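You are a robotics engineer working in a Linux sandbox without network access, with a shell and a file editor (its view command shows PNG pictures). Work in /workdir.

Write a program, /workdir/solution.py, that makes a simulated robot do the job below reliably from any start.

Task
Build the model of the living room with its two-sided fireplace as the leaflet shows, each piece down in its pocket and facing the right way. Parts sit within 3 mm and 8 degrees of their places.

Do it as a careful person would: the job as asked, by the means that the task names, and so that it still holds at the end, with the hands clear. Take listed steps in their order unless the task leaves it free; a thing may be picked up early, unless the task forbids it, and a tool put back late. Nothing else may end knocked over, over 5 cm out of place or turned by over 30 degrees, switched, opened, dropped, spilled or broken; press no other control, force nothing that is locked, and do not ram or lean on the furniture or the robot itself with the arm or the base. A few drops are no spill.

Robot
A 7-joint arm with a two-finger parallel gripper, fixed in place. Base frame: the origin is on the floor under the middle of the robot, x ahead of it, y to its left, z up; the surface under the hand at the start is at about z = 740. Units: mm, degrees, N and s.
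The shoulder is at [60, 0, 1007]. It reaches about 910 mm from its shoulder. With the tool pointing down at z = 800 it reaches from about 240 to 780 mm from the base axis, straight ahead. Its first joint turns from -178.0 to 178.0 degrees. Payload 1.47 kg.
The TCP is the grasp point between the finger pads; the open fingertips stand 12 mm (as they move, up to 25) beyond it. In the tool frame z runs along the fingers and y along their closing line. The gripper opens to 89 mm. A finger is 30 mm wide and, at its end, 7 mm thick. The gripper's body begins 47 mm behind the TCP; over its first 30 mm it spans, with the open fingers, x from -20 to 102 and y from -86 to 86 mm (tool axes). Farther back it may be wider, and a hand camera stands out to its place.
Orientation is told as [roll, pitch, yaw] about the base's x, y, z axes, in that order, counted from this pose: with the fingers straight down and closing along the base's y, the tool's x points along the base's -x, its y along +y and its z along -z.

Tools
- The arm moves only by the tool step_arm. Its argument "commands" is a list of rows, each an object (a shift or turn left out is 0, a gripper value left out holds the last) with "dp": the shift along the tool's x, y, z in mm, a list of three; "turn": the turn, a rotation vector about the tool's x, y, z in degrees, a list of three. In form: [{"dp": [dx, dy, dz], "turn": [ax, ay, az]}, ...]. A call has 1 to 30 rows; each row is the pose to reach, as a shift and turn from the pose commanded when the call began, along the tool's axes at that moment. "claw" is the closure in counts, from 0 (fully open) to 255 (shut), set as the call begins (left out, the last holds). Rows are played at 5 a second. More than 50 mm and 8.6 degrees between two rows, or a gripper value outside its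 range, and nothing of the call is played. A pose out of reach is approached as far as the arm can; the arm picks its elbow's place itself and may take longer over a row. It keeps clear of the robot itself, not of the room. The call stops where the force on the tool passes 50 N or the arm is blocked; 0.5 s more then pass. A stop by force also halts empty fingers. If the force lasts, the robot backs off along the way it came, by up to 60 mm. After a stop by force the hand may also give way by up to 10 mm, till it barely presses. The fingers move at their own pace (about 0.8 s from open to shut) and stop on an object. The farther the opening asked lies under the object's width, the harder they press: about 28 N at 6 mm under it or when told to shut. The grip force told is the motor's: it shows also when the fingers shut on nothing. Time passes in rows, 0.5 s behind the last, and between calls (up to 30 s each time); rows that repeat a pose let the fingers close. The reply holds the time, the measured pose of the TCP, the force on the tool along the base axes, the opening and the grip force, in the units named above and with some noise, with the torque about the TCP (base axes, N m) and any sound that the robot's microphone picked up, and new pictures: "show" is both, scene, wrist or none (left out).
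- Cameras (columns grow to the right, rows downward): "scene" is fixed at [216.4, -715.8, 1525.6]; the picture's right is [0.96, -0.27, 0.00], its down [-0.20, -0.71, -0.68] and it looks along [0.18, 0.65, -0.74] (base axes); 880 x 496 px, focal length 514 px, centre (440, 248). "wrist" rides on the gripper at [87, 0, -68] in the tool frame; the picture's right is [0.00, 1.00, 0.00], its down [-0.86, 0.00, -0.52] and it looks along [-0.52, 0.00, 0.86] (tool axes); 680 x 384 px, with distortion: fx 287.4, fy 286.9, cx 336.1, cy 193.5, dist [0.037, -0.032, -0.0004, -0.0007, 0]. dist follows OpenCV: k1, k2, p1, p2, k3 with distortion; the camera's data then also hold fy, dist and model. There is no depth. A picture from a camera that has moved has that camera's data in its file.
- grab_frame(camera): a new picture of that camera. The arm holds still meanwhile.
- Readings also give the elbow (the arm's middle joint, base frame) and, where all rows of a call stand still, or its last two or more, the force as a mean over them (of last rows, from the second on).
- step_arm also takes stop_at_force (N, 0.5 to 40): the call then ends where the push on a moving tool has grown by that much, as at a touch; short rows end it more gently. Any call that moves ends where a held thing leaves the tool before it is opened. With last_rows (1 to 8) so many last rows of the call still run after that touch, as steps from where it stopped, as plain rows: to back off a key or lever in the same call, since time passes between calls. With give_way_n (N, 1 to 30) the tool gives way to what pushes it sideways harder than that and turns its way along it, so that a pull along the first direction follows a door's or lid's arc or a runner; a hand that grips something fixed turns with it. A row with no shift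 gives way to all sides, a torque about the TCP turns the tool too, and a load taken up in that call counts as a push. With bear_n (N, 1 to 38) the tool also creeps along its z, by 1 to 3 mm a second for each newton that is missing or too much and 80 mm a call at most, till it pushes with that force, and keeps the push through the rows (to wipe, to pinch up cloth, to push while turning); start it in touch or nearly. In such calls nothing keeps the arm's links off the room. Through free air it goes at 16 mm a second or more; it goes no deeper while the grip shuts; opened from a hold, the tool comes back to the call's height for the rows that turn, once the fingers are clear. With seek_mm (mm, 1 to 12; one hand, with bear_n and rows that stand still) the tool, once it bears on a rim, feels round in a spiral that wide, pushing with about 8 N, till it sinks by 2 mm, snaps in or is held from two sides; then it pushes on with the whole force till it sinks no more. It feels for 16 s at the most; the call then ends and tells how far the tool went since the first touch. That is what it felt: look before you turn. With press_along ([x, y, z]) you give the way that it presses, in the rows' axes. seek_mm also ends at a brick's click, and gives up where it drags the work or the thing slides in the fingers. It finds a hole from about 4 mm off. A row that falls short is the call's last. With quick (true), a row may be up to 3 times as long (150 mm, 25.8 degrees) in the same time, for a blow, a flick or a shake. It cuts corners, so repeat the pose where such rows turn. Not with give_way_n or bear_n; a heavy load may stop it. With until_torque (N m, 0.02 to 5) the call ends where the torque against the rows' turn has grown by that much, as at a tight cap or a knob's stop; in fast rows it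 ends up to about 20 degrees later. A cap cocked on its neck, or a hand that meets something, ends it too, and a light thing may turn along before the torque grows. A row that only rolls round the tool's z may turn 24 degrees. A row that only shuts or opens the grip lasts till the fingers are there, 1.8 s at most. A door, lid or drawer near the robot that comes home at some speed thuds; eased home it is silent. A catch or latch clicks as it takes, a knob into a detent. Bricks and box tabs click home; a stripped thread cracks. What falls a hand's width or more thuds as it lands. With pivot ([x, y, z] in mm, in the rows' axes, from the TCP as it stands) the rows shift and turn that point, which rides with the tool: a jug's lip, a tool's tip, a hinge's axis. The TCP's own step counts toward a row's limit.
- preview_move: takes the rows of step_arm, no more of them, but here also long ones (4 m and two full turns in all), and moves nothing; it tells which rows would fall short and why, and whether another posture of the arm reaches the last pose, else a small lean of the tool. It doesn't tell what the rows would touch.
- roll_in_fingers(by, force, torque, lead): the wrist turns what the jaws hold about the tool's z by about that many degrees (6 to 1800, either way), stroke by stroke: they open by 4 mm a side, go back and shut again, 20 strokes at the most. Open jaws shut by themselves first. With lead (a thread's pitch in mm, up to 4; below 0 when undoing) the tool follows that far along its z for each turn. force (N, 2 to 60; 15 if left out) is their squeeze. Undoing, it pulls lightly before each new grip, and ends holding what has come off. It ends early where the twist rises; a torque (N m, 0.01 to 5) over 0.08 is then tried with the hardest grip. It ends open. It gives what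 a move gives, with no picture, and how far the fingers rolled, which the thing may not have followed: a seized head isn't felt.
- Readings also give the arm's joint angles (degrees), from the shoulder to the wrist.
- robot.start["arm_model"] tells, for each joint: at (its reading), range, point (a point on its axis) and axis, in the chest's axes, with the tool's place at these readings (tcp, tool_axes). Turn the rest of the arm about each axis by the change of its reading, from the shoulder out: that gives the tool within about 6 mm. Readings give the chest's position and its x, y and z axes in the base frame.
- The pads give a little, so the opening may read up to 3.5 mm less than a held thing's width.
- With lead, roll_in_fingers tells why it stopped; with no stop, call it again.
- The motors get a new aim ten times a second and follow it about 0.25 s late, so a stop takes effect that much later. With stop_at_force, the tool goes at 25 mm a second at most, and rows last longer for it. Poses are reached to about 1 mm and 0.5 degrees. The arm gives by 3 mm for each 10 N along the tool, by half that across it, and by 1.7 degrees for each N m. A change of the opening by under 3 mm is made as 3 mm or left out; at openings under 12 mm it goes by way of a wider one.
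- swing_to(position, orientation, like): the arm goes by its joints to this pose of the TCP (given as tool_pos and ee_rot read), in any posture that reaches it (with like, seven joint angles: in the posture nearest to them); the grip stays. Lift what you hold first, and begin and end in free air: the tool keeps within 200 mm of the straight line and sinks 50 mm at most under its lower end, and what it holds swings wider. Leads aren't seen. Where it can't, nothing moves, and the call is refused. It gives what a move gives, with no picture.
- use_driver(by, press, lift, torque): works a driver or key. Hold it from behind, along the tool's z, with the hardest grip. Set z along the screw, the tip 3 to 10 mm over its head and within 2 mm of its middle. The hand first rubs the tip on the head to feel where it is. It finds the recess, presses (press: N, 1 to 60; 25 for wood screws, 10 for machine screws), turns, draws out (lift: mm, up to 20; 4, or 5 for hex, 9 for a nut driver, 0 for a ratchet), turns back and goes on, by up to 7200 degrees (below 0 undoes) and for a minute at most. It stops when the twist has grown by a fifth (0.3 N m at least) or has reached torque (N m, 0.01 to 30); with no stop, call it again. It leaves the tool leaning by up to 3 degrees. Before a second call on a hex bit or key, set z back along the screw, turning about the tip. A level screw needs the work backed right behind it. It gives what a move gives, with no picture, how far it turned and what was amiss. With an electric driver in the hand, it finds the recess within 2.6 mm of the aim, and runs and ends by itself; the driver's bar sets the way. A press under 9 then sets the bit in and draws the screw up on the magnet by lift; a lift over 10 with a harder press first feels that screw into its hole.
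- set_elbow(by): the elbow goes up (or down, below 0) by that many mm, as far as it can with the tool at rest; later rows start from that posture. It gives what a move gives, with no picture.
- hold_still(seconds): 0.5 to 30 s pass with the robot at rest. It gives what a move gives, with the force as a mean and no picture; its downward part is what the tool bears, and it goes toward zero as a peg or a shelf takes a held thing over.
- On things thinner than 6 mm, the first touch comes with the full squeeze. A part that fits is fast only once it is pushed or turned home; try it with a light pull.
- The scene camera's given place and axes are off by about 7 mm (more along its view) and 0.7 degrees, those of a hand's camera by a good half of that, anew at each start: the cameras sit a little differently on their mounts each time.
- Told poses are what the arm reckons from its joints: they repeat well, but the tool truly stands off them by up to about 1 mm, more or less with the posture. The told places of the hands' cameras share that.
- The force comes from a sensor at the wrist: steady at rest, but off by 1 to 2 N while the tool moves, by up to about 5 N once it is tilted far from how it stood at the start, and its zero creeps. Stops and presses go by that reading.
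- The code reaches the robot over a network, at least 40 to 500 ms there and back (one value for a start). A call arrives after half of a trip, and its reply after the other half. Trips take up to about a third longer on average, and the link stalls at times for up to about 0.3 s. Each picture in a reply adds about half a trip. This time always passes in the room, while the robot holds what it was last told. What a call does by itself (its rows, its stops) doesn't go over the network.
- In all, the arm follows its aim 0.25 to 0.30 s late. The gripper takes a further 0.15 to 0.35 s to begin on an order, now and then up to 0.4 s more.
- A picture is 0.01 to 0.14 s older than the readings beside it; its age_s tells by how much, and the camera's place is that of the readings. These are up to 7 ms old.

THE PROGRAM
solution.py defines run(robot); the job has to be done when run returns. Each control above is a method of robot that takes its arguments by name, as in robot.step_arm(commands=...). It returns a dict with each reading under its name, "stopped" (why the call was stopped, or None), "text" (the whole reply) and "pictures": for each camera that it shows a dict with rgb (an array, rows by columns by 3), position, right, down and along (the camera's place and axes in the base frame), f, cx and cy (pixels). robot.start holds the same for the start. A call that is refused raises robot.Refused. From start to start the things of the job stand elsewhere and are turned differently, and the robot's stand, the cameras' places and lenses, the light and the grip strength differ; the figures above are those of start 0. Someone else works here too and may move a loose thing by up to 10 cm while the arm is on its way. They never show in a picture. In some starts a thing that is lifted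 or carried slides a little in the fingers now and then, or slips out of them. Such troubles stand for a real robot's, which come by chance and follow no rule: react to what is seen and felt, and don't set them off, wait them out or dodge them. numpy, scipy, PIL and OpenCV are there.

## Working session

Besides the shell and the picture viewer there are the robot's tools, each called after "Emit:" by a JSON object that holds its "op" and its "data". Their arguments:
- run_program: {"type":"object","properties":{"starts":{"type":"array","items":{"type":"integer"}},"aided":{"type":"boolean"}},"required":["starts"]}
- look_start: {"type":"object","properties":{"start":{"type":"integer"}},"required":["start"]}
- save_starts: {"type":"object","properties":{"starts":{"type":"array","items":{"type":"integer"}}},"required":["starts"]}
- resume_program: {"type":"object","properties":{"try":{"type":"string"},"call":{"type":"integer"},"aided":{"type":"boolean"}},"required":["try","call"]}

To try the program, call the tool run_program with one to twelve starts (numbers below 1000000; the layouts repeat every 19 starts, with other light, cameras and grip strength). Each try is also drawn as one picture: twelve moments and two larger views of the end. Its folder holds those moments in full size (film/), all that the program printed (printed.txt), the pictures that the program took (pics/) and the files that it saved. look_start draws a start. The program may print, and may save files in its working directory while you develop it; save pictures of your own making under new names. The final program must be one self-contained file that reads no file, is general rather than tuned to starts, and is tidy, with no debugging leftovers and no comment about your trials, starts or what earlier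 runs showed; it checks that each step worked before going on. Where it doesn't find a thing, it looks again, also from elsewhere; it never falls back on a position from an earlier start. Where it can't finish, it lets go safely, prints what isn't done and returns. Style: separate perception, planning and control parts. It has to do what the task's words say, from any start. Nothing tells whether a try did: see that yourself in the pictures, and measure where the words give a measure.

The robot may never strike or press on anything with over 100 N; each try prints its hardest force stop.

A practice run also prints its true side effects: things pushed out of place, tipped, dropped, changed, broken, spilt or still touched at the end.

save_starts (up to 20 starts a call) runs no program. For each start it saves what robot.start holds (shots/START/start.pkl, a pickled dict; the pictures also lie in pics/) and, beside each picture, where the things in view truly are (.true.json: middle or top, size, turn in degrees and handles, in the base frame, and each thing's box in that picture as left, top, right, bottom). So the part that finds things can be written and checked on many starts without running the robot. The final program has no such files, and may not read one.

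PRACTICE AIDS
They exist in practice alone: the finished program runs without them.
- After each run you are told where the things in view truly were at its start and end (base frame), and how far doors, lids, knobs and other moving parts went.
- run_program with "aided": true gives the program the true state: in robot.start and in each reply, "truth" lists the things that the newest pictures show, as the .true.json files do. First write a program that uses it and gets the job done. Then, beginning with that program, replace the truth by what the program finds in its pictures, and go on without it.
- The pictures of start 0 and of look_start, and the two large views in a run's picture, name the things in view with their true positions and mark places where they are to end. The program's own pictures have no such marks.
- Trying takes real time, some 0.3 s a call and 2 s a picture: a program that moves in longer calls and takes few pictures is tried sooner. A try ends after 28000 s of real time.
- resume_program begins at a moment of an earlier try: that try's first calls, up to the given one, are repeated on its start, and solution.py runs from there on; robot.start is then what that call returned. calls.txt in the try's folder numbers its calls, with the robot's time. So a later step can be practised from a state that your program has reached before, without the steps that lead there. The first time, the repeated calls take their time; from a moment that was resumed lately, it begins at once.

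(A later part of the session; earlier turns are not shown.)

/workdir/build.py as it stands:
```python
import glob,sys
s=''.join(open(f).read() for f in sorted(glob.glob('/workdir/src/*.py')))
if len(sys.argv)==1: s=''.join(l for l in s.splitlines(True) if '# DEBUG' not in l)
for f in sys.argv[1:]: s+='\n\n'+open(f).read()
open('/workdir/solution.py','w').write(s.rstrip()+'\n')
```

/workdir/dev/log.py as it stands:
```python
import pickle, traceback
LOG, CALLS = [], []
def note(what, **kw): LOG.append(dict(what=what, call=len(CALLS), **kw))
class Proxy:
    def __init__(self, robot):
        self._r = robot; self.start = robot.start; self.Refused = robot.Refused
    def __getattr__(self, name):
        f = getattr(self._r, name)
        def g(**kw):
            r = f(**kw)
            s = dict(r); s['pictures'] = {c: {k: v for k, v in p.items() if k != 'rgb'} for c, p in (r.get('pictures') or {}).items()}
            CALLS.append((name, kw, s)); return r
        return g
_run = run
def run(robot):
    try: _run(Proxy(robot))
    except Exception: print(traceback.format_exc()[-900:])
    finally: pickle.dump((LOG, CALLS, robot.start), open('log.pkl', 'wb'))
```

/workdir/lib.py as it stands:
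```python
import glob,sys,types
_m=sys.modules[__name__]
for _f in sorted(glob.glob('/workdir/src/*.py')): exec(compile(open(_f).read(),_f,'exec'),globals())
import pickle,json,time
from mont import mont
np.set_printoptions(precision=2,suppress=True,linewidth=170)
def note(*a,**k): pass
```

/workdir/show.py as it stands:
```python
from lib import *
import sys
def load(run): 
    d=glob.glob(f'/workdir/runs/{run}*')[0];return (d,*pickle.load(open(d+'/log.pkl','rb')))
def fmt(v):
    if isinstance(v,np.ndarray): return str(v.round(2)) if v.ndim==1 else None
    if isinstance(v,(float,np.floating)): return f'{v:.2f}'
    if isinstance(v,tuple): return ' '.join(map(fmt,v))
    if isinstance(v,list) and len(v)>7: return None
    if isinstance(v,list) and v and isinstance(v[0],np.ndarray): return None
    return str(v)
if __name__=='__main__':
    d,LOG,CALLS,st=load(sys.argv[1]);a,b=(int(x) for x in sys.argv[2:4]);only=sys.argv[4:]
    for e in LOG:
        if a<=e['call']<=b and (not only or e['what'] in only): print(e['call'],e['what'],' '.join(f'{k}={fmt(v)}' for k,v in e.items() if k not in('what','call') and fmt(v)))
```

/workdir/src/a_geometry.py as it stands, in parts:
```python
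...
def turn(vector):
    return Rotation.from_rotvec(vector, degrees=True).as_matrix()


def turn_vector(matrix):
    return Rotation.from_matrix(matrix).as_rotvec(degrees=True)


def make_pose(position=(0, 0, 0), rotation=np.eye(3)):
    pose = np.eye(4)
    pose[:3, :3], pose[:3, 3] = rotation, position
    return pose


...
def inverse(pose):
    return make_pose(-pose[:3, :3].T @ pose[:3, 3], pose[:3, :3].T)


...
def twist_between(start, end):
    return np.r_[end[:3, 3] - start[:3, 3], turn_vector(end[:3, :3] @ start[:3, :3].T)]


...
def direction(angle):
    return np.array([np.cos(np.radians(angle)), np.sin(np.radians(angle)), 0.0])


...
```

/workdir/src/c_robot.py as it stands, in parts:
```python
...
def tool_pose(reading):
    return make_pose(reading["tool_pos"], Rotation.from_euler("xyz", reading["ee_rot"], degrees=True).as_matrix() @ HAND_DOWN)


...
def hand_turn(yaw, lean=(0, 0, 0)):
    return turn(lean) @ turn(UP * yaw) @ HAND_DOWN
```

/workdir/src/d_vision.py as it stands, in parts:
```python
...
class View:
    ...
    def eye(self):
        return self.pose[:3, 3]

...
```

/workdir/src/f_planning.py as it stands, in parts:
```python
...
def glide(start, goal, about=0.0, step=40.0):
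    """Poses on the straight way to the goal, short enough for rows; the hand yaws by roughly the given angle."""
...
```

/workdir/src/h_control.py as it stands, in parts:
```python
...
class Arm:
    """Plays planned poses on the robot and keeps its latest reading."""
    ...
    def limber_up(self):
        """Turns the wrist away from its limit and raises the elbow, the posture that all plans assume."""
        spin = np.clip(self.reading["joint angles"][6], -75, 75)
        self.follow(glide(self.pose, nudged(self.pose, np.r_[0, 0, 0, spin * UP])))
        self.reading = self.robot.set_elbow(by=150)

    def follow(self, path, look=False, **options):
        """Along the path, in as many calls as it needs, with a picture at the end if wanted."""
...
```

View /workdir/runs/010_start0/film.png

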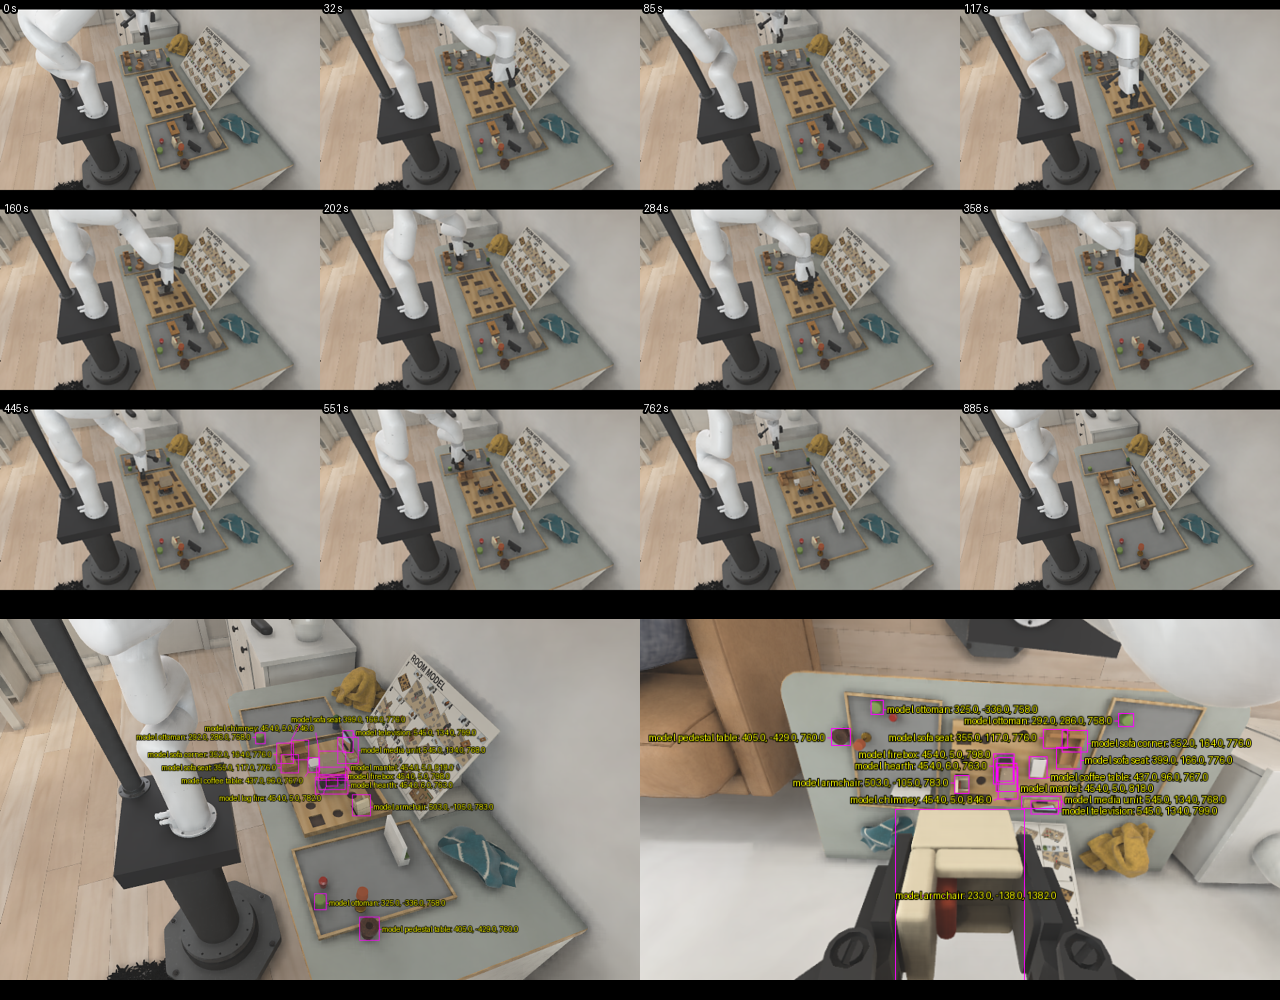

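```bash
cd /workdir; python3 show.py 010_start0 100 302 plan place insert released closed | cut -c1-190
```

```text
102 released kind=firebox moved=[-0.56  0.56 -0.27  0.28 -0.06  0.02] credit=0.62
102 plan kind=mantel cost=6.43 total=6.43 width=42.00
109 closed width=42.00 want=42.00
111 place moved=[-0.51 -0.18  0.08 -0.04 -0.04 -0.25] support=0.66 60.50
115 place moved=[-0.23 -0.01  0.13 -0.02 -0.03 -0.12] support=0.68 61.54
119 insert left=0.58 err=[-0.46 -0.25 19.88  0.59  0.39  0.26] after=[ 0.24 -0.45  0.58 -0.1   0.06  0.26] force=[0.2, -0.3, 0.5] stopped=stopped in row 26: the force on the tool changed by 
122 released kind=mantel moved=[-0.12 -0.35 -0.39  0.32  0.14 -0.32] credit=0.84
122 plan kind=chimney cost=2.99 total=2.99 width=64.00
130 closed width=64.00 want=64.00
132 place moved=[ 0.46 -0.11 -0.3   0.02  0.04 -0.02] support=0.71 60.86
136 place moved=[ 0.16  0.46  0.2   0.    0.02 -0.05] support=0.81 48.93
140 insert left=0.86 err=[ 0.21  0.11  9.86 -0.05 -0.35  0.14] after=[-0.09 -0.09  0.86  0.13 -0.05 -0.36] force=[0.3, -0.5, 0.5] stopped=stopped in row 13: the force on the tool changed by 
143 released kind=chimney moved=[-0.32  0.05  0.1  -0.29  0.12 -0.08] credit=0.92
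143 plan kind=corner cost=2.05 total=2.05 width=42.00
150 closed width=42.00 want=42.00
152 place moved=[-0.12 -0.22 -0.18  0.02 -0.03  0.05] support=0.93 186.23
156 place moved=[-0.13  0.03  0.44 -0.04 -0.03  0.03] support=0.91 181.16
160 insert left=0.08 err=[-0.25  0.18  7.88  0.19 -0.19 -0.2 ] after=[-0.35 -0.02  0.08 -0.32 -0.02 -0.21] force=[0.2, -0.8, 0.8] stopped=stopped in row 13: the force on the tool changed by 
163 released kind=corner moved=[ 1.15  0.11 -0.15  0.41 -1.76 -0.97] credit=0.57
163 plan kind=seat cost=3.21 total=3.21 width=42.00
170 closed width=42.00 want=42.00
172 place moved=[ 0.17 -0.08 -0.3   0.02 -0.03  0.02] support=0.91 219.53
176 place moved=[-0.22  0.02 -0.09 -0.03  0.02 -0.06] support=0.91 149.91
180 insert left=3.41 err=[-0.36 -0.66  6.41 -0.32 -0.23 -0.34] after=[-0.06 -0.36  3.41 -0.32 -0.23 -0.34] force=[0.2, -0.5, 0.1] stopped=stopped in row 7: the force on the tool changed by a
181 place moved=[ 0.04 -0.08 -0.05 -0.01  0.01  0.02] support=0.90 145.14
185 insert left=3.67 err=[-0.33 -0.38  6.37  0.13 -0.06  0.16] after=[-0.23  0.12  3.67 -0.38  0.12 -0.34] force=[0.4, -0.3, -0.2] stopped=stopped in row 7: the force on the tool changed by 
186 place moved=[-0.02  0.06 -0.   -0.   -0.    0.01] support=0.90 146.07
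190 insert left=3.21 err=[ 0.37  0.74  7.41  0.16  0.03 -0.29] after=[-0.33 -0.46  3.21  0.16  0.03 -0.29] force=[0.5, 0.0, -0.2] stopped=stopped in row 7: the force on the tool changed by a
191 place moved=[ 0.19  0.01  0.27 -0.02  0.01  0.01] support=0.91 147.64
195 insert left=0.87 err=[-0.05 -0.15  7.57  0.11 -0.23  0.31] after=[-0.25 -0.05  0.87  0.11 -0.23  0.31] force=[0.6, -0.3, 0.2] stopped=stopped in row 11: the force on the tool changed by 
198 released kind=seat moved=[ 0.1   0.08  0.05 -0.02  0.33 -0.63] credit=0.58
198 plan kind=seat cost=3.23 total=3.23 width=42.00
205 closed width=42.00 want=42.00
207 place moved=[-0.26  0.41 -0.05  0.07  0.02 -0.06] support=0.90 299.95
211 place moved=[ 0.35 -0.17 -0.04 -0.01 -0.01  0.01] support=0.90 150.94
215 insert left=0.29 err=[ 0.17  0.03  7.39 -0.26  0.11  0.19] after=[ 0.37 -0.17  0.29  0.15 -0.07 -0.31] force=[0.4, -0.4, 0.8] stopped=stopped in row 12: the force on the tool changed by 
218 released kind=seat moved=[-0.05 -0.08 -0.24 -0.34  0.15 -1.29] credit=0.58
218 plan kind=media unit cost=2.36 total=2.36 width=26.00
225 closed width=26.00 want=26.00
227 place moved=[ 0.15 -0.28 -0.19 -0.   -0.    0.02] support=0.93 196.97
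231 place moved=[-0.32 -0.02  0.1   0.01  0.    0.01] support=0.91 153.93
235 insert left=0.19 err=[-0.53  0.29  6.49 -0.26  0.35  0.05] after=[ 0.07  0.19  0.19  0.07 -0.23  0.05] force=[0.6, -0.1, 0.6] stopped=stopped in row 12: the force on the tool changed by 
238 released kind=media unit moved=[ 0.    0.3  -0.11  0.12  0.4   0.05] credit=0.94
238 plan kind=coffee table cost=2.97 total=2.97 width=52.00
245 closed width=51.90 want=52.00
247 place moved=[ 0.32  0.37 -0.1  -0.03  0.03 -0.04] support=0.87 169.08
251 place moved=[ 0.   -0.38  0.01 -0.   -0.   -0.  ] support=0.94 165.82
255 insert left=3.23 err=[-0.1   0.09  7.53 -0.12 -0.38  0.15] after=[ 0.1  -0.31  3.23 -0.13 -0.28  0.05] force=[0.5, -0.2, -0.1] stopped=stopped in row 7: the force on the tool changed by 
256 place moved=[-0.02 -0.12  0.09  0.05  0.    0.02] support=0.88 161.72
260 insert left=3.40 err=[ 0.17  0.03  7.5   0.18 -0.33  0.11] after=[ 0.27  0.23  3.4   0.09 -0.43  0.01] force=[0.6, -0.1, 0.0] stopped=stopped in row 8: the force on the tool changed by a
261 place moved=[ 0.03 -0.08 -0.07 -0.02 -0.   -0.01] support=0.89 160.85
265 insert left=-0.35 err=[ 0.14  0.03  7.55 -0.22  0.28  0.01] after=[ 0.04  0.23 -0.35  0.12 -0.31 -0.39] force=[0.3, -0.1, 0.5] stopped=stopped in row 13: the force on the tool changed by
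268 released kind=coffee table moved=[-0.08  0.31 -0.71 -0.14 -0.04 -0.41] credit=0.77
268 plan kind=television cost=1.76 total=1.76 width=7.00
275 closed width=6.90 want=7.00
277 place moved=[-0.45  0.48 -0.06  0.01 -0.02  0.08] support=0.92 77.09
281 place moved=[ 0.2   0.22  0.29 -0.04 -0.04  0.44] support=0.71 65.03
285 insert left=-2.70 err=[0.78 0.06 7.   0.12 0.14 0.25] after=[-0.62 -0.54 -2.7   0.12  0.14 -0.25] force=[0.5, -0.1, -0.2] stopped=None
288 released kind=television moved=[-0.47 -0.82  0.16 -0.47 -0.14  0.07] credit=0.68
288 plan kind=armchair cost=2.15 total=2.15 width=36.00
295 closed width=36.00 want=36.00
298 place moved=[ 0.27  1.43 -2.31  0.06  0.05 -0.23] support=0.24 291.86
302 place moved=[ 4.61  0.4  -3.27 -0.02 -0.14 -0.25] support=0.07 309.27
```

```bash
cd /workdir; cat > t.py <<'E'
from show import *
d,LOG,CALLS,st=load('010_start0')
for k in list(range(27,44))+list(range(56,70)):
    n,kw,r=CALLS[k];p0=tool_pose(CALLS[k-1][2]);p=tool_pose(r);c=kw['commands'][-1]
    print(k+1,len(kw['commands']),'asked',p0[:3,:3]@c['dp'],p0[:3,:3]@c['turn'],'got',twist_between(p0,p),np.array(r['joint angles']),round(r['time_s'],1))
print(CALLS[43][2]['text'])
E
python3 t.py
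```

```text
28 20 asked [ 25.77 223.02 -53.84] [  7.12   6.21 107.8 ] got [ 25.2  223.1  -52.     7.34   5.93 107.75] [  7.8  17.9  32.  119.9 -13.   45.3 -44.5] 138.6
29 2 asked [ 0.64 -0.09 -1.84] [-0.32 -0.01  0.06] got [ 1.3 -0.3 -2.   0.   0.   0. ] [  7.8  18.3  31.8 119.9 -13.2  45.1 -44.4] 140.3
30 2 asked [-0.66  0.21  0.16] [-0.32 -0.01  0.06] got [-0.9   0.6   0.   -0.5   0.08  0.  ] [  8.2  18.4  31.8 119.5 -13.6  45.7 -44. ] 141.7
31 2 asked [ 0.24 -0.39  0.16] [ 0.18 -0.09  0.06] got [-0.3 -0.1  0.8  0.   0.   0. ] [  8.1  18.3  31.8 119.5 -13.5  45.8 -44.1] 143.2
32 15 asked [  0.54  -0.29 -56.59] [ 0.18 -0.09  0.06] got [  1.2  -0.7 -57.1  -0.   -0.    0.5] [  9.2  25.7  29.9 120.7 -20.5  38.6 -39.9] 147.2
33 5 asked [-0.6   0.24 -3.12] [ 0.14 -0.09 -0.48] got [-0.4   0.5  -3.1   0.51 -0.18 -0.5 ] [  9.2  26.   29.7 121.1 -20.6  37.6 -39.3] 149.4
34 4 asked [0. 0. 0.] [0. 0. 0.] got [-0.8   0.2   0.1  -0.19 -0.31 -0.  ] [  9.5  25.8  29.5 121.3 -20.9  37.3 -38.9] 151.8
35 8 asked [ 0.  0. 12.] [-0.  0. -0.] got [ 0.8 -0.2 11.8  0.   0.   0. ] [  8.8  24.3  30.4 121.2 -19.6  38.8 -39.9] 154.5
36 19 asked [   1.91 -305.11   23.21] [  0.31  -0.07 -89.25] got [   1.2  -305.5    23.3     0.46    0.18  -89.1 ] [-11.6   1.3  12.4 144.4  -0.5  34.1  -1.8] 159.6
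37 2 asked [ 0.78  0.01 -0.09] [-0.34 -0.05 -0.05] got [ 0.7   0.9   0.3  -0.51  0.17 -0.5 ] [-11.4   1.5  12.5 144.1  -1.5  34.3  -0.3] 161.4
38 2 asked [ 0.08 -0.89 -0.39] [ 0.17 -0.22  0.45] got [ 0.2  -1.3  -0.7  -0.17 -0.51  0.5 ] [-11.5   1.3  12.4 144.5  -1.7  33.5  -0.7] 162.8
39 2 asked [-0.12  0.41  0.31] [ 0.35  0.29 -0.05] got [-0.2   0.4  -0.4   0.68  0.34  0.01] [-11.6   1.6  12.4 144.3  -0.6  34.   -1.8] 164.2
40 8 asked [  0.08   0.01 -16.06] [-0.34 -0.05 -0.05] got [  0.3   0.  -16.    0.    0.    0. ] [-11.5   4.2  12.2 144.6  -1.7  31.   -0.9] 166.8
41 2 asked [-0.34  0.01 -0.76] [-0.35  0.03 -0.07] got [ 0.   -0.1  -0.9  -0.51  0.17 -0.  ] [-11.3   4.4  12.1 144.6  -2.7  31.    0. ] 168.4
42 2 asked [-0.34  0.11  0.14] [ 0.16 -0.14 -0.07] got [-0.8   0.1   0.5  -0.07 -0.5  -0.1 ] [-11.2   4.   12.1 145.1  -2.9  30.4   0.3] 169.9
43 2 asked [ 0.46  0.01 -0.36] [0.23 0.37 0.03] got [0.2  0.   0.1  0.07 0.5  0.  ] [-11.3   4.3  12.1 144.6  -2.7  31.1   0. ] 171.3
44 15 asked [  0.26   0.01 -10.46] [ 0.16 -0.14  0.03] got [ 0.   -0.1  -8.1   0.5  -0.07  0.1 ] [-11.4   5.6  12.  144.9  -2.4  29.5  -0.5] 175.1
57 2 asked [-0.25 -0.41 -0.55] [ 0.36 -0.16  0.06] got [-0.2  -1.   -0.8   0.41 -0.18  0.  ] [ -9.7   0.1  10.4 143.7   0.2  36.1  -2.3] 210.9
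58 2 asked [-0.05  0.59  0.25] [-0.05  0.02  0.06] got [0.2 1.1 1.1 0.  0.  0. ] [ -9.6   0.   10.4 143.6   0.2  36.3  -2.2] 212.3
59 2 asked [-0.25 -0.51 -0.85] [-0.05  0.02  0.06] got [-0.2 -1.2 -1.3  0.   0.   0.5] [ -9.7   0.1  10.3 143.7   0.2  36.1  -2.8] 213.7
60 8 asked [ -0.05   0.69 -16.33] [-0.05  0.02 -0.44] got [ -0.6   1.2 -16.2  -0.   -0.   -0.5] [ -9.5   2.5  10.3 144.4  -0.6  33.   -1.5] 216.3
61 2 asked [ 0.47 -0.53 -0.76] [-0.04 -0.03  0.22] got [ 1.  -0.4 -1.   0.   0.   0. ] [ -9.6   2.9  10.3 144.2  -0.7  32.8  -1.5] 218.1
62 2 asked [-0.53 -0.13  0.24] [-0.04 -0.03  0.22] got [-1.4 -0.6 -0.1  0.   0.   0.5] [ -9.6   2.6  10.3 144.5  -0.6  32.8  -2.2] 219.6
63 2 asked [0.87 0.47 0.34] [-0.04 -0.03 -0.28] got [ 1.3  0.5 -0.1 -0.  -0.  -0.5] [ -9.5   2.9  10.3 144.2  -0.7  32.8  -1.5] 221.0
64 13 asked [-0.43 -0.03 -9.56] [-0.04 -0.03  0.22] got [ 0.3  0.2 -3.1  0.   0.   0. ] [ -9.5   3.4  10.2 144.2  -0.9  32.3  -1.4] 223.5
65 1 asked [0. 0. 0.] [0. 0. 0.] got [0.2 0.  0.1 0.  0.  0. ] [ -9.5   3.4  10.2 144.2  -0.9  32.3  -1.4] 224.7
66 2 asked [-0.58 -0.37  3.44] [-0.03 -0.09  0.27] got [-1.3 -0.9  3.3  0.   0.   0.5] [ -9.6   2.7  10.2 144.4  -0.6  32.9  -2.1] 226.3
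67 2 asked [0.72 0.53 0.14] [-0.03 -0.09 -0.23] got [0.4 1.2 0.4 0.  0.  0. ] [ -9.5   2.7  10.3 144.3  -0.6  32.9  -2. ] 227.7
68 2 asked [ 0.32 -0.67 -0.26] [-0.03 -0.09 -0.23] got [ 0.5  -1.2  -0.3  -0.07 -0.5  -0.5 ] [ -9.5   2.6  10.2 144.6  -0.9  32.2  -1.4] 229.1
69 14 asked [-0.18  0.53 -9.96] [0.04 0.41 0.27] got [ 0.4   0.2  -3.6   0.08  0.5   0.  ] [ -9.5   3.4  10.1 144.3  -0.9  32.2  -1.4] 231.6
70 1 asked [0. 0. 0.] [0. 0. 0.] got [ 0.2  0.1  0.2  0.  -0.1 -0. ] [ -9.5   3.4  10.2 144.2  -0.9  32.2  -1.4] 232.8
time_s: 175.1
tool_pos: [453.7, 5.7, 787.9]
ee_rot: [0.0, 0.2, -176.9]
force: [-0.2, -0.7, 0.7]
ft_torque: [0.13, -0.05, 0.01]
gripper_width: 44.0
grip_force: 27.2
joint angles: [-11.4, 5.6, 12.0, 144.9, -2.4, 29.5, -0.5]
elbow: [139.9, -4.9, 1294.0]
joints allow a turn about the tool's z of: [180.0, -180.0]
chest position: [0.0, -0.1, 1007.2]
chest axes: [[1.0, 0.0, 0.0], [0.0, 1.0, 0.0], [0.0, 0.0, 1.0]]
stopped in row 14: the force on the tool changed by as much as was asked; the commanded pose now lies on the row's line, as far along as the tool got
```

```bash
cd /workdir; cat > dev/quant.py <<'E'
def run(robot):
    arm=Arm(robot); arm.limber_up()
    arm.follow(glide(arm.pose,make_pose([450,0,900],hand_turn(150)),about=0)+[make_pose([450,0,900],hand_turn(150))]*3)
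    def go(tag,rows):
        r=robot.step_arm(commands=[{"dp":list(map(float,a[:3])),"turn":list(map(float,a[3:]))} for a in rows]); note(tag,rows=np.array(rows),pose=tool_pose(r))
    Z=np.zeros(6);go('start',[Z]*3)
    for ax in range(6):
        e=np.eye(6)[ax]*(0.2 if ax<3 else 0.1)
        for k in range(12): go(f'small{ax}',[e,e])
        for k in range(12): go(f'small{ax}',[-e,-e])
    for ax in (0,1,5):
        for a in (1.3,1.7,2.4,3.1,-1.3,-1.7,-2.4,-3.1):
            e=np.eye(6)[ax]*a; go(f'mid{ax}',[e,e,e])
    rng=np.random.default_rng(0)
    for k in range(40):
        e=rng.uniform(-1,1,6)*[4,4,4,2,2,2]; go('rand',[e,e,e])
    for k in range(4): go('hold',[Z]*3)
E
python3 build.py dev/quant.py dev/log.py
```

```text
(no output)
```

Emit:
{"op": "run_program", "data": {"starts": [0]}}

```text
start 0: the program ran to its end; ended at 329 s after 216 calls; force stops 0; side effects: none; picture: runs/011_start0/film.png
truly, at the start (base frame, mm): model hearth middle [452.0, 311.0, 753.0], turned 2.0 degrees; model log fire middle [369.0, 361.0, 760.0], turned -86.0 degrees; model firebox middle [500.0, -229.0, 776.0], turned -2.0 degrees; model mantel middle [420.0, -233.0, 750.0], turned 2.0 degrees; model chimney middle [578.0, -357.0, 768.0], turned 4.0 degrees; model sofa corner middle [291.0, 436.0, 766.0], turned -87.0 degrees; model sofa seat middle [289.0, 361.0, 766.0], turned -93.0 degrees; model sofa seat middle [358.0, 289.0, 766.0], turned 134.0 degrees; model coffee table middle [423.0, 443.0, 757.0], turned -174.0 degrees; model media unit middle [511.0, 392.0, 758.0], turned -97.0 degrees; model television middle [475.0, -365.0, 767.0], turned 125.0 degrees; model ottoman middle [292.0, 286.0, 758.0], turned -90.0 degrees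; model ottoman middle [325.0, -336.0, 758.0], turned -115.0 degrees; model armchair middle [369.0, 436.0, 771.0], turned -85.0 degrees; model armchair middle [409.0, -321.0, 771.0], turned -83.0 degrees; model pedestal table middle [405.0, -429.0, 760.0], turned -32.0 degrees
truly, at the end (base frame, mm): model hearth middle [452.0, 311.0, 753.0], turned 2.0 degrees; model log fire middle [369.0, 361.0, 760.0], turned -86.0 degrees; model firebox middle [500.0, -229.0, 776.0], turned -2.0 degrees; model mantel middle [420.0, -233.0, 750.0], turned 2.0 degrees; model chimney middle [578.0, -357.0, 768.0], turned 4.0 degrees; model sofa corner middle [291.0, 436.0, 766.0], turned -87.0 degrees; model sofa seat middle [289.0, 361.0, 766.0], turned -93.0 degrees; model sofa seat middle [358.0, 289.0, 766.0], turned 134.0 degrees; model coffee table middle [423.0, 443.0, 757.0], turned -174.0 degrees; model media unit middle [511.0, 392.0, 758.0], turned -97.0 degrees; model television middle [475.0, -365.0, 767.0], turned 125.0 degrees; model ottoman middle [292.0, 286.0, 758.0], turned -90.0 degrees; model ottoman middle [325.0, -336.0, 758.0], turned -115.0 degrees; model armchair middle [369.0, 436.0, 771.0], turned -85.0 degrees; model armchair middle [409.0, -321.0, 771.0], turned -83.0 degrees; model pedestal table middle [405.0, -429.0, 760.0], turned -32.0 degrees
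```

```bash
cd /workdir; cat > t.py <<'E'
from show import *
d,LOG,CALLS,st=load('011_start0')
P0=LOG[0]['pose'];C=P0.copy();last=None;prev=P0
for e in LOG[1:]:
    a=e['rows'][-1];C=C@make_pose(a[:3],turn(a[3:]))
    m=inverse(P0)@e['pose'];c=inverse(P0)@C
    tw=lambda m:np.r_[m[:3,3],turn_vector(m[:3,:3])]
    if e['what'].startswith('small'):
        ax=int(e['what'][-1])
        if last!=e['what']: print('\n',e['what'],end=' ')
        print(f"{tw(m)[ax]:.1f}",end=' ')
    else: print('\n',e['what'],'cmd',tw(c),'meas-cmd',tw(m)-tw(c),CALLS[e['call']-1][2]['tool_pos'],CALLS[e['call']-1][2]['ee_rot'],end='')
    last=e['what']
E
python3 t.py
```

```text
 small0 0.0 1.1 1.0 1.0 1.0 1.0 2.1 2.0 2.0 2.0 2.0 3.6 3.4 1.9 1.9 1.9 1.9 1.9 1.0 1.0 1.1 1.1 1.0 -0.3 
 small1 -0.0 -0.0 -0.0 1.1 1.0 1.0 1.0 1.0 2.3 2.2 2.2 2.2 2.2 2.2 2.2 2.2 1.0 1.0 1.0 1.0 1.0 0.2 0.4 0.3 
 small2 0.3 0.3 0.3 0.3 0.9 0.8 0.8 0.8 0.8 1.9 1.8 1.8 1.8 1.8 1.8 1.0 1.1 1.1 1.0 1.0 -0.0 0.1 0.1 0.1 
 small3 0.0 0.0 0.0 0.0 0.0 0.5 0.5 0.5 0.5 0.5 1.1 1.1 1.1 1.1 0.5 0.5 0.5 0.5 0.5 0.5 0.0 0.0 0.0 0.0 
 small4 0.0 0.0 0.0 0.6 0.6 0.6 0.6 0.6 1.1 1.1 1.1 1.1 1.1 1.1 1.1 1.1 1.1 0.6 0.6 0.6 0.6 0.6 0.1 0.1 
 small5 0.5 0.5 0.5 0.5 0.5 1.0 1.0 1.0 1.0 1.0 1.5 1.5 1.5 1.5 1.0 1.0 1.0 1.0 1.0 0.5 0.5 0.5 0.5 0.5 
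 mid0 cmd [ 1.3  0.   0.  -0.  -0.  -0. ] meas-cmd [-0.17  0.16 -0.    0.    0.    0.5 ] [450.9, -0.5, 900.0] [-0.1, 0.0, 149.9]
 mid0 cmd [ 3. -0.  0. -0. -0. -0.] meas-cmd [ 0.31 -0.04  0.    0.    0.    0.5 ] [452.9, -1.4, 900.0] [-0.1, 0.0, 149.9]
 mid0 cmd [ 5.4 -0.   0.  -0.  -0.  -0. ] meas-cmd [ 0.38  0.05 -0.    0.    0.    0.5 ] [455.0, -2.7, 900.0] [-0.1, 0.0, 149.9]
 mid0 cmd [ 8.5 -0.   0.  -0.  -0.  -0. ] meas-cmd [0.74 0.27 0.1  0.   0.   0.5 ] [457.9, -4.6, 899.9] [-0.1, 0.0, 149.9]
 mid0 cmd [ 7.2  0.   0.  -0.  -0.  -0. ] meas-cmd [ 0.79 -0.51  0.    0.    0.    0.5 ] [457.2, -3.3, 900.0] [-0.1, 0.0, 149.9]
 mid0 cmd [ 5.5  0.   0.  -0.  -0.  -0. ] meas-cmd [ 0.59 -0.01  0.    0.    0.    0.5 ] [455.3, -2.8, 900.0] [-0.1, 0.0, 149.9]
 mid0 cmd [ 3.1  0.   0.  -0.  -0.  -0. ] meas-cmd [ 0.77 -0.47 -0.2   0.    0.    0.5 ] [453.6, -1.3, 900.2] [-0.1, 0.0, 149.9]
 mid0 cmd [ 0.  0.  0. -0. -0. -0.] meas-cmd [ 0.92  0.4  -0.1   0.    0.    0.5 ] [450.6, -0.6, 900.1] [-0.1, 0.0, 149.9]
 mid1 cmd [ 0.   1.3  0.  -0.  -0.  -0. ] meas-cmd [0.17 0.21 0.1  0.   0.   0.5 ] [449.4, -1.2, 899.9] [-0.1, 0.0, 149.9]
 mid1 cmd [ 0.  3.  0. -0. -0. -0.] meas-cmd [ 0.45 -0.38  0.1   0.    0.    0.5 ] [449.1, -2.3, 899.9] [-0.1, 0.0, 149.9]
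 mid1 cmd [ 0.   5.4  0.  -0.  -0.  -0. ] meas-cmd [ 0.31  0.41 -0.01  0.    0.    0.5 ] [447.4, -5.0, 900.0] [-0.1, 0.0, 149.9]
 mid1 cmd [ 0.   8.5  0.  -0.  -0.  -0. ] meas-cmd [-0.23 -0.2   0.19  0.    0.    0.5 ] [445.7, -6.9, 899.8] [-0.1, 0.0, 149.9]
 mid1 cmd [ 0.   7.2  0.  -0.  -0.  -0. ] meas-cmd [ 0.47 -0.1   0.29  0.    0.    0.5 ] [446.9, -6.2, 899.7] [-0.1, 0.0, 149.9]
 mid1 cmd [ 0.   5.5  0.  -0.  -0.  -0. ] meas-cmd [0.32 0.53 0.19 0.   0.   0.5 ] [447.3, -5.2, 899.8] [-0.1, 0.0, 149.9]
 mid1 cmd [ 0.   3.1  0.  -0.  -0.  -0. ] meas-cmd [ 0.63 -0.58  0.3   0.    0.    0.5 ] [449.3, -2.3, 899.7] [-0.1, 0.0, 149.9]
 mid1 cmd [ 0.  0.  0. -0. -0. -0.] meas-cmd [ 0.73 -0.53  0.1   0.    0.    0.5 ] [450.9, 0.3, 899.9] [-0.1, 0.0, 149.9]
 mid5 cmd [ 0.   0.   0.  -0.  -0.   1.3] meas-cmd [ 0.65 -0.48  0.2   0.    0.    0.2 ] [450.8, 0.3, 899.8] [-0.1, 0.0, 148.9]
 mid5 cmd [ 0.  0.  0. -0. -0.  3.] meas-cmd [ 0.65 -0.48  0.2   0.    0.01 -0.  ] [450.8, 0.3, 899.8] [-0.1, 0.0, 147.4]
 mid5 cmd [ 0.   0.   0.  -0.  -0.   5.4] meas-cmd [ 0.7  -0.39  0.2   0.    0.01  0.1 ] [450.8, 0.2, 899.8] [-0.1, 0.0, 144.9]
 mid5 cmd [ 0.   0.   0.  -0.  -0.   8.5] meas-cmd [ 0.74 -0.31  0.2   0.    0.02  0.2 ] [450.8, 0.1, 899.8] [-0.1, 0.0, 141.7]
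 mid5 cmd [ 0.   0.   0.  -0.  -0.   7.2] meas-cmd [ 0.74 -0.31  0.2   0.    0.01  0.5 ] [450.8, 0.1, 899.8] [-0.1, 0.0, 142.7]
 mid5 cmd [ 0.   0.   0.  -0.  -0.   5.5] meas-cmd [ 0.74 -0.31  0.2   0.    0.01  0.2 ] [450.8, 0.1, 899.8] [-0.1, 0.0, 144.7]
 mid5 cmd [ 0.   0.   0.  -0.  -0.   3.1] meas-cmd [ 0.74 -0.31  0.2   0.    0.01  0.6 ] [450.8, 0.1, 899.8] [-0.1, 0.0, 146.7]
 mid5 cmd [ 0.  0.  0. -0. -0. -0.] meas-cmd [ 0.74 -0.31  0.2   0.    0.    0.2 ] [450.8, 0.1, 899.8] [-0.1, 0.0, 150.2]
 rand cmd [ 1.1  -1.84 -3.67 -1.93  1.25  1.65] meas-cmd [ 0.68 -0.1  -0.22  0.01  0.22  0.27] [452.5, 1.0, 903.9] [1.8, 1.5, 148.5]
 rand cmd [ 1.9   0.03 -3.4  -0.23  2.51 -0.38] meas-cmd [ 0.49  0.33 -0.6  -0.36 -0.01  0.19] [451.9, -1.3, 904.0] [0.5, 2.5, 150.6]
 rand cmd [ 4.81 -3.71 -1.68 -1.52  3.96 -0.19] meas-cmd [ 0.32 -0.01 -0.22  0.02  0.03  0.43] [456.3, 0.9, 901.9] [1.4, 4.0, 150.2]
 rand cmd [ 2.95 -4.43 -5.31 -3.    4.66  0.44] meas-cmd [ 0.56 -0.34 -0.18 -0.02  0.22  0.37] [455.4, 2.6, 905.5] [2.9, 4.9, 149.7]
 rand cmd [ 4.2  -5.14 -1.38 -1.06  5.42  0.95] meas-cmd [ 0.22  0.78 -1.21 -0.3   0.07  0.4 ] [456.0, 1.8, 902.6] [1.2, 5.5, 149.1]
 rand cmd [ 5.45 -6.06 -4.41 -0.21  5.52  0.15] meas-cmd [ 0.66  0.4   0.02 -0.01  0.18  0.25] [458.1, 2.1, 904.4] [0.1, 5.7, 150.0]
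 rand cmd [ 5.66 -2.93 -0.96 -0.81  5.81 -0.54] meas-cmd [ 0.14 -0.02 -0.34 -0.06  0.1   0.17] [456.5, -0.1, 901.3] [0.8, 5.9, 150.8]
 rand cmd [ 6.31 -4.25 -1.88  0.77  4.71 -0.12] meas-cmd [ 0.46  0.17 -0.42 -0.28  0.29  0.39] [457.9, 0.4, 902.3] [-0.6, 5.0, 150.1]
 rand cmd [ 3.19 -1.61  0.72 -0.35  6.23 -1.83] meas-cmd [ 0.39 -0.19 -0.82  0.13 -0.03  0.24] [454.0, 0.0, 900.1] [0.2, 6.2, 152.0]
 rand cmd [ 1.75 -4.37  0.49  0.72  5.13 -3.68] meas-cmd [ 0.06 -0.34 -0.38 -0.06  0.25  0.15] [453.9, 3.4, 899.9] [-0.6, 5.4, 153.9]
 rand cmd [ 0.55 -6.68 -2.73  1.05  4.31 -3.01] meas-cmd [ 0.72  0.2  -0.36 -0.14 -0.03 -0.02] [454.3, 5.2, 903.1] [-0.9, 4.3, 153.4]
 rand cmd [-1.74 -3.   -3.56 -0.45  4.85 -1.24] meas-cmd [ 0.63 -0.17 -0.63  0.    0.26  0.15] [450.6, 3.5, 904.2] [0.4, 5.1, 151.5]
 rand cmd [-2.14  0.65 -3.56 -0.66  5.34  0.75] meas-cmd [ 0.34 -0.78 -0.84 -0.29  0.35  0.38] [448.5, 1.2, 904.4] [0.8, 5.7, 149.3]
 rand cmd [ 1.64  0.4  -1.83 -0.62  5.46  1.89] meas-cmd [ 0.61 -0.3  -0.07 -0.38  0.22  0.24] [451.9, -1.0, 901.9] [0.8, 5.7, 148.3]
 rand cmd [ 1.05  2.27 -0.1   1.18  3.96  2.73] meas-cmd [ 0.59  0.01 -0.8  -0.29  0.18  0.42] [450.3, -2.6, 900.9] [-1.1, 4.1, 147.2]
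 rand cmd [ 4.02  6.25 -4.13  2.65  5.9   4.53] meas-cmd [-0.22 -0.59  0.12 -0.1   0.12  0.11] [450.5, -6.6, 904.0] [-2.9, 5.9, 145.6]
 rand cmd [ 1.27  9.65 -0.56  3.88  5.89  3.39] meas-cmd [ 0.23  0.07 -0.76 -0.19  0.24  0.29] [446.5, -9.0, 901.3] [-4.0, 6.0, 146.5]
 rand cmd [ 3.28 13.3  -2.42  4.13  5.61  5.1 ] meas-cmd [ 0.38  0.03  0.09 -0.19 -0.01  0.09] [446.6, -13.2, 902.3] [-4.3, 5.4, 145.0]
 rand cmd [-0.43 14.74 -1.02  2.12  6.47  3.29] meas-cmd [ 1.05  0.31 -0.31 -0.05  0.22  0.56] [443.1, -13.2, 901.3] [-2.4, 6.6, 146.4]
 rand cmd [ 2.   14.85  2.16  0.25  7.81  1.68] meas-cmd [ 0.52 -0.29 -0.39 -0.08 -0.1   0.28] [445.0, -13.7, 898.2] [-0.4, 7.7, 148.4]
 rand cmd [ 1.29 14.25  6.02  0.44  6.85  0.63] meas-cmd [-0.06  0.47 -0.55 -0.4   0.35  0.35] [443.8, -13.2, 894.5] [-0.2, 7.2, 149.4]
 rand cmd [ 4.04 12.11  2.65 -0.4   7.19  0.9 ] meas-cmd [ 0.64  0.18 -0.37 -0.06  0.11  0.01] [448.0, -12.8, 897.7] [0.3, 7.3, 149.5]
 rand cmd [ 6.28 12.62  0.66 -0.72  8.46  1.42] meas-cmd [-0.04  0.39 -0.78 -0.19  0.03  0.22] [449.0, -14.2, 900.1] [0.7, 8.5, 148.8]
 rand cmd [10.   11.67  0.55 -0.47  9.85 -0.03] meas-cmd [-0.01  0.25 -0.37  0.05  0.05  0.25] [452.8, -15.1, 899.8] [0.3, 9.9, 150.2]
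 rand cmd [ 8.64 14.92 -2.95  0.93  9.52  1.18] meas-cmd [ 0.23  0.28 -0.57 -0.27  0.1   0.34] [450.2, -17.4, 903.5] [-0.9, 9.6, 148.8]
 rand cmd [ 4.23 13.81 -5.65  1.62  8.61  1.93] meas-cmd [-0.01 -0.11 -0.57 -0.19  0.32  0.13] [446.9, -13.8, 906.2] [-1.7, 8.9, 148.2]
 rand cmd [ 8.27 10.87 -3.39 -0.16  8.11  1.77] meas-cmd [ 0.59  0.07 -0.23 -0.38 -0.01  0.24] [452.3, -13.7, 903.6] [0.3, 8.1, 148.4]
 rand cmd [ 8.38 14.69 -1.19 -0.8   7.18  3.28] meas-cmd [ 0.86 -0.05 -1.23 -0.03  0.01  0.44] [450.8, -17.1, 902.4] [0.5, 7.2, 146.7]
 rand cmd [11.24 14.93 -2.81  1.12  6.49  1.89] meas-cmd [ 0.53  0.12 -0.61 -0.45  0.23  0.35] [452.8, -18.7, 903.4] [-0.9, 6.7, 148.1]
 rand cmd [14.33 17.5  -1.77  2.98  8.21  2.79] meas-cmd [ 0.4   0.12 -0.86 -0.21  0.18  0.17] [454.1, -22.4, 902.6] [-3.1, 8.3, 147.2]
 rand cmd [16.86 15.78 -5.12  3.54  9.12  1.44] meas-cmd [ 0.43  0.27 -0.4  -0.43  0.24  0.47] [457.1, -22.3, 905.5] [-3.4, 9.3, 148.2]
 rand cmd [16.05 19.   -4.3   3.87  7.9   1.48] meas-cmd [ 0.36 -0.04 -1.13 -0.43  0.07  0.45] [454.9, -24.4, 905.4] [-3.7, 7.9, 148.2]
 rand cmd [16.84 15.47 -0.74  4.26  5.89  2.48] meas-cmd [ 0.61  0.26 -0.69 -0.21  0.41  0.08] [457.4, -22.1, 901.4] [-4.3, 6.2, 147.6]
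 rand cmd [20.46 16.47 -2.5   2.93  6.6   1.35] meas-cmd [ 0.42 -0.16 -1.02 -0.04  0.06  0.36] [460.1, -24.3, 903.5] [-3.1, 6.6, 148.5]
 rand cmd [21.49 17.12  1.14  1.28  6.55  2.42] meas-cmd [ 0.79  0.24 -0.47 -0.03 -0.01  0.18] [460.8, -25.9, 899.3] [-1.5, 6.5, 147.7]
 rand cmd [18.56 16.18 -2.06  2.19  4.92  1.94] meas-cmd [-0.06 -0.01 -0.86 -0.29  0.12  0.27] [458.1, -23.0, 902.9] [-2.1, 5.0, 148.1]
 rand cmd [21.83 15.94  0.96  3.16  6.63  0.43] meas-cmd [ 0.18  0.53 -1.09 -0.21  0.09  0.08] [461.0, -25.0, 900.1] [-3.1, 6.7, 149.7]
 rand cmd [18.8  12.31  4.09  3.62  6.66 -0.94] meas-cmd [ 0.3   0.65 -0.71 -0.11 -0.06  0.53] [460.2, -20.5, 896.6] [-3.6, 6.6, 150.6]
 rand cmd [20.34 10.74  5.51  3.53  6.65  0.22] meas-cmd [ 0.98  0.28 -0.63 -0.08 -0.03  0.36] [463.1, -19.9, 895.1] [-3.6, 6.6, 149.6]
 rand cmd [16.83 11.49  3.52  4.87  6.55  2.1 ] meas-cmd [ 0.92 -0.29 -0.74 -0.44  0.36  0.31] [459.9, -18.3, 897.2] [-4.7, 6.8, 147.7]
 hold cmd [16.83 11.49  3.52  4.87  6.55  2.1 ] meas-cmd [ 0.92 -0.29 -0.74 -0.44  0.36  0.31] [459.9, -18.3, 897.2] [-4.7, 6.8, 147.7]
 hold cmd [16.83 11.49  3.52  4.87  6.55  2.1 ] meas-cmd [ 0.92 -0.29 -0.74 -0.44  0.36  0.31] [459.9, -18.3, 897.2] [-4.7, 6.8, 147.7]
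 hold cmd [16.83 11.49  3.52  4.87  6.55  2.1 ] meas-cmd [ 0.92 -0.29 -0.74 -0.44  0.36  0.31] [459.9, -18.3, 897.2] [-4.7, 6.8, 147.7]
 hold cmd [16.83 11.49  3.52  4.87  6.55  2.1 ] meas-cmd [ 0.97 -0.2  -0.74 -0.44  0.36  0.31] [459.9, -18.4, 897.2] [-4.7, 6.8, 147.7]
```

```bash
cd /workdir; cat > t.py <<'E'
from show import *
d,LOG,CALLS,st=load('011_start0')
P=np.array([e['pose'][:3,3] for e in LOG]);R=np.array([e['pose'][:3,:3] for e in LOG]);W=np.array([e['what'] for e in LOG])
last=None
for e in LOG[:75]:
    p=e['pose'][:3,3]
    if last is None or np.linalg.norm(p-last)>.25: print(e['what'],p,p-(last if last is not None else p),CALLS[e['call']-1][2]['joint angles'])
    last=p
U=np.unique(P.round(1),axis=0)
res=[]
for q in np.arange(.7,1.5,.01):
    for th in np.arange(0,180,.5):
        u=U@direction(th);res.append((abs(np.exp(2j*np.pi*u/q).mean()),q,th))
print(np.array(sorted(res)[-8:]))
print([(round(q,2),round(abs(np.exp(2j*np.pi*U[:,2]/q).mean()),2)) for q in np.arange(.9,1.1,.02)])
last=None
for e in LOG[72:146]:
    r=e['pose'][:3,:3]
    if last is not None and np.linalg.norm(turn_vector(r@last.T))>.2: print(e['what'],turn_vector(r@last.T),e['pose'][:3,3])
    last=r
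E
python3 t.py
```

```text
start [450.    0.2 900. ] [0. 0. 0.] [17.0, -10.6, -16.7, 139.6, -3.8, 50.5, 32.6]
small0 [451.   -0.3 900.2] [ 1.  -0.5  0.2] [17.0, -10.4, -16.8, 139.4, -3.7, 50.5, 32.5]
small0 [452.   -0.6 900. ] [ 1.1 -0.4 -0.1] [17.0, -10.2, -16.8, 139.2, -3.7, 50.5, 32.4]
small0 [452.9  -1.9 900. ] [ 1.  -1.3  0.1] [16.9, -10.1, -16.9, 139.1, -3.7, 50.5, 32.2]
small0 [451.9  -0.3 899.9] [-0.9  1.5 -0.1] [17.0, -10.2, -16.8, 139.2, -3.7, 50.5, 32.4]
small0 [450.9  -0.2 899.9] [-1.   0.1 -0.1] [17.0, -10.4, -16.7, 139.4, -3.7, 50.5, 32.5]
small0 [449.8   0.4 899.8] [-1.1  0.6 -0.1] [17.0, -10.6, -16.7, 139.6, -3.8, 50.5, 32.6]
small1 [449.7  -0.9 900. ] [-0.2 -1.2  0.2] [16.9, -10.7, -16.8, 139.7, -3.8, 50.5, 32.5]
small1 [449.2  -2.  900.1] [-0.6 -1.2  0.1] [16.8, -10.7, -16.8, 139.7, -3.9, 50.5, 32.4]
small1 [449.7  -0.8 900. ] [ 0.5  1.1 -0.1] [16.9, -10.7, -16.7, 139.7, -3.8, 50.5, 32.5]
small1 [449.9  -0.  899.7] [ 0.2  0.8 -0.3] [17.0, -10.6, -16.7, 139.6, -3.8, 50.5, 32.6]
small2 [449.9  -0.1 899.1] [ 0.1 -0.1 -0.6] [17.0, -10.5, -16.7, 139.7, -3.8, 50.3, 32.6]
small2 [449.8   0.1 898.1] [-0.1  0.1 -1.1] [17.0, -10.4, -16.7, 139.8, -3.7, 50.2, 32.6]
small2 [450.  -0. 899.] [ 0.2 -0.2  0.8] [16.9, -10.5, -16.7, 139.7, -3.8, 50.3, 32.6]
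small2 [449.8   0.1 900. ] [-0.1  0.1  1. ] [16.9, -10.6, -16.6, 139.6, -3.8, 50.5, 32.6]
[[  0.5    1.03 164.  ]
 [  0.5    1.1  167.  ]
 [  0.5    1.11 167.  ]
 [  0.5    1.13 166.  ]
 [  0.51   1.09 165.  ]
 [  0.51   1.12 166.  ]
 [  0.51   1.12 166.5 ]
 [  0.51   1.11 166.5 ]]
[(np.float64(0.9), np.float64(0.51)), (np.float64(0.92), np.float64(0.5)), (np.float64(0.94), np.float64(0.47)), (np.float64(0.96), np.float64(0.43)), (np.float64(0.98), np.float64(0.4)), (np.float64(1.0), np.float64(0.4)), (np.float64(1.02), np.float64(0.42)), (np.float64(1.04), np.float64(0.45)), (np.float64(1.06), np.float64(0.47)), (np.float64(1.08), np.float64(0.49)), (np.float64(1.1), np.float64(0.49))]
small3 [ 0.48 -0.16 -0.  ] [449.8  -0.1 899.9]
small3 [ 0.32 -0.64  0.  ] [450.    0.2 900. ]
small3 [-0.32  0.64 -0.  ] [450.1   0.4 899.9]
small3 [-0.48  0.16  0.  ] [450.2   0.4 900. ]
small4 [-0.56 -0.37 -0.  ] [450.1   0.6 899.9]
small4 [-0.16 -0.48  0.  ] [450.    0.6 900. ]
small4 [ 0.16  0.48 -0.  ] [450.1   0.6 899.9]
small4 [ 0.07  0.53 -0.  ] [450.2   0.6 900. ]
small5 [ 0.48 -0.16 -0.5 ] [450.1   0.4 899.9]
small5 [-0.  -0.  -0.5] [450.2   0.5 899.9]
small5 [-0.   0.  -0.5] [450.2   0.5 899.9]
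small5 [ 0.  -0.   0.5] [450.2   0.5 899.9]
small5 [0.  0.  0.5] [450.2   0.5 899.9]
```

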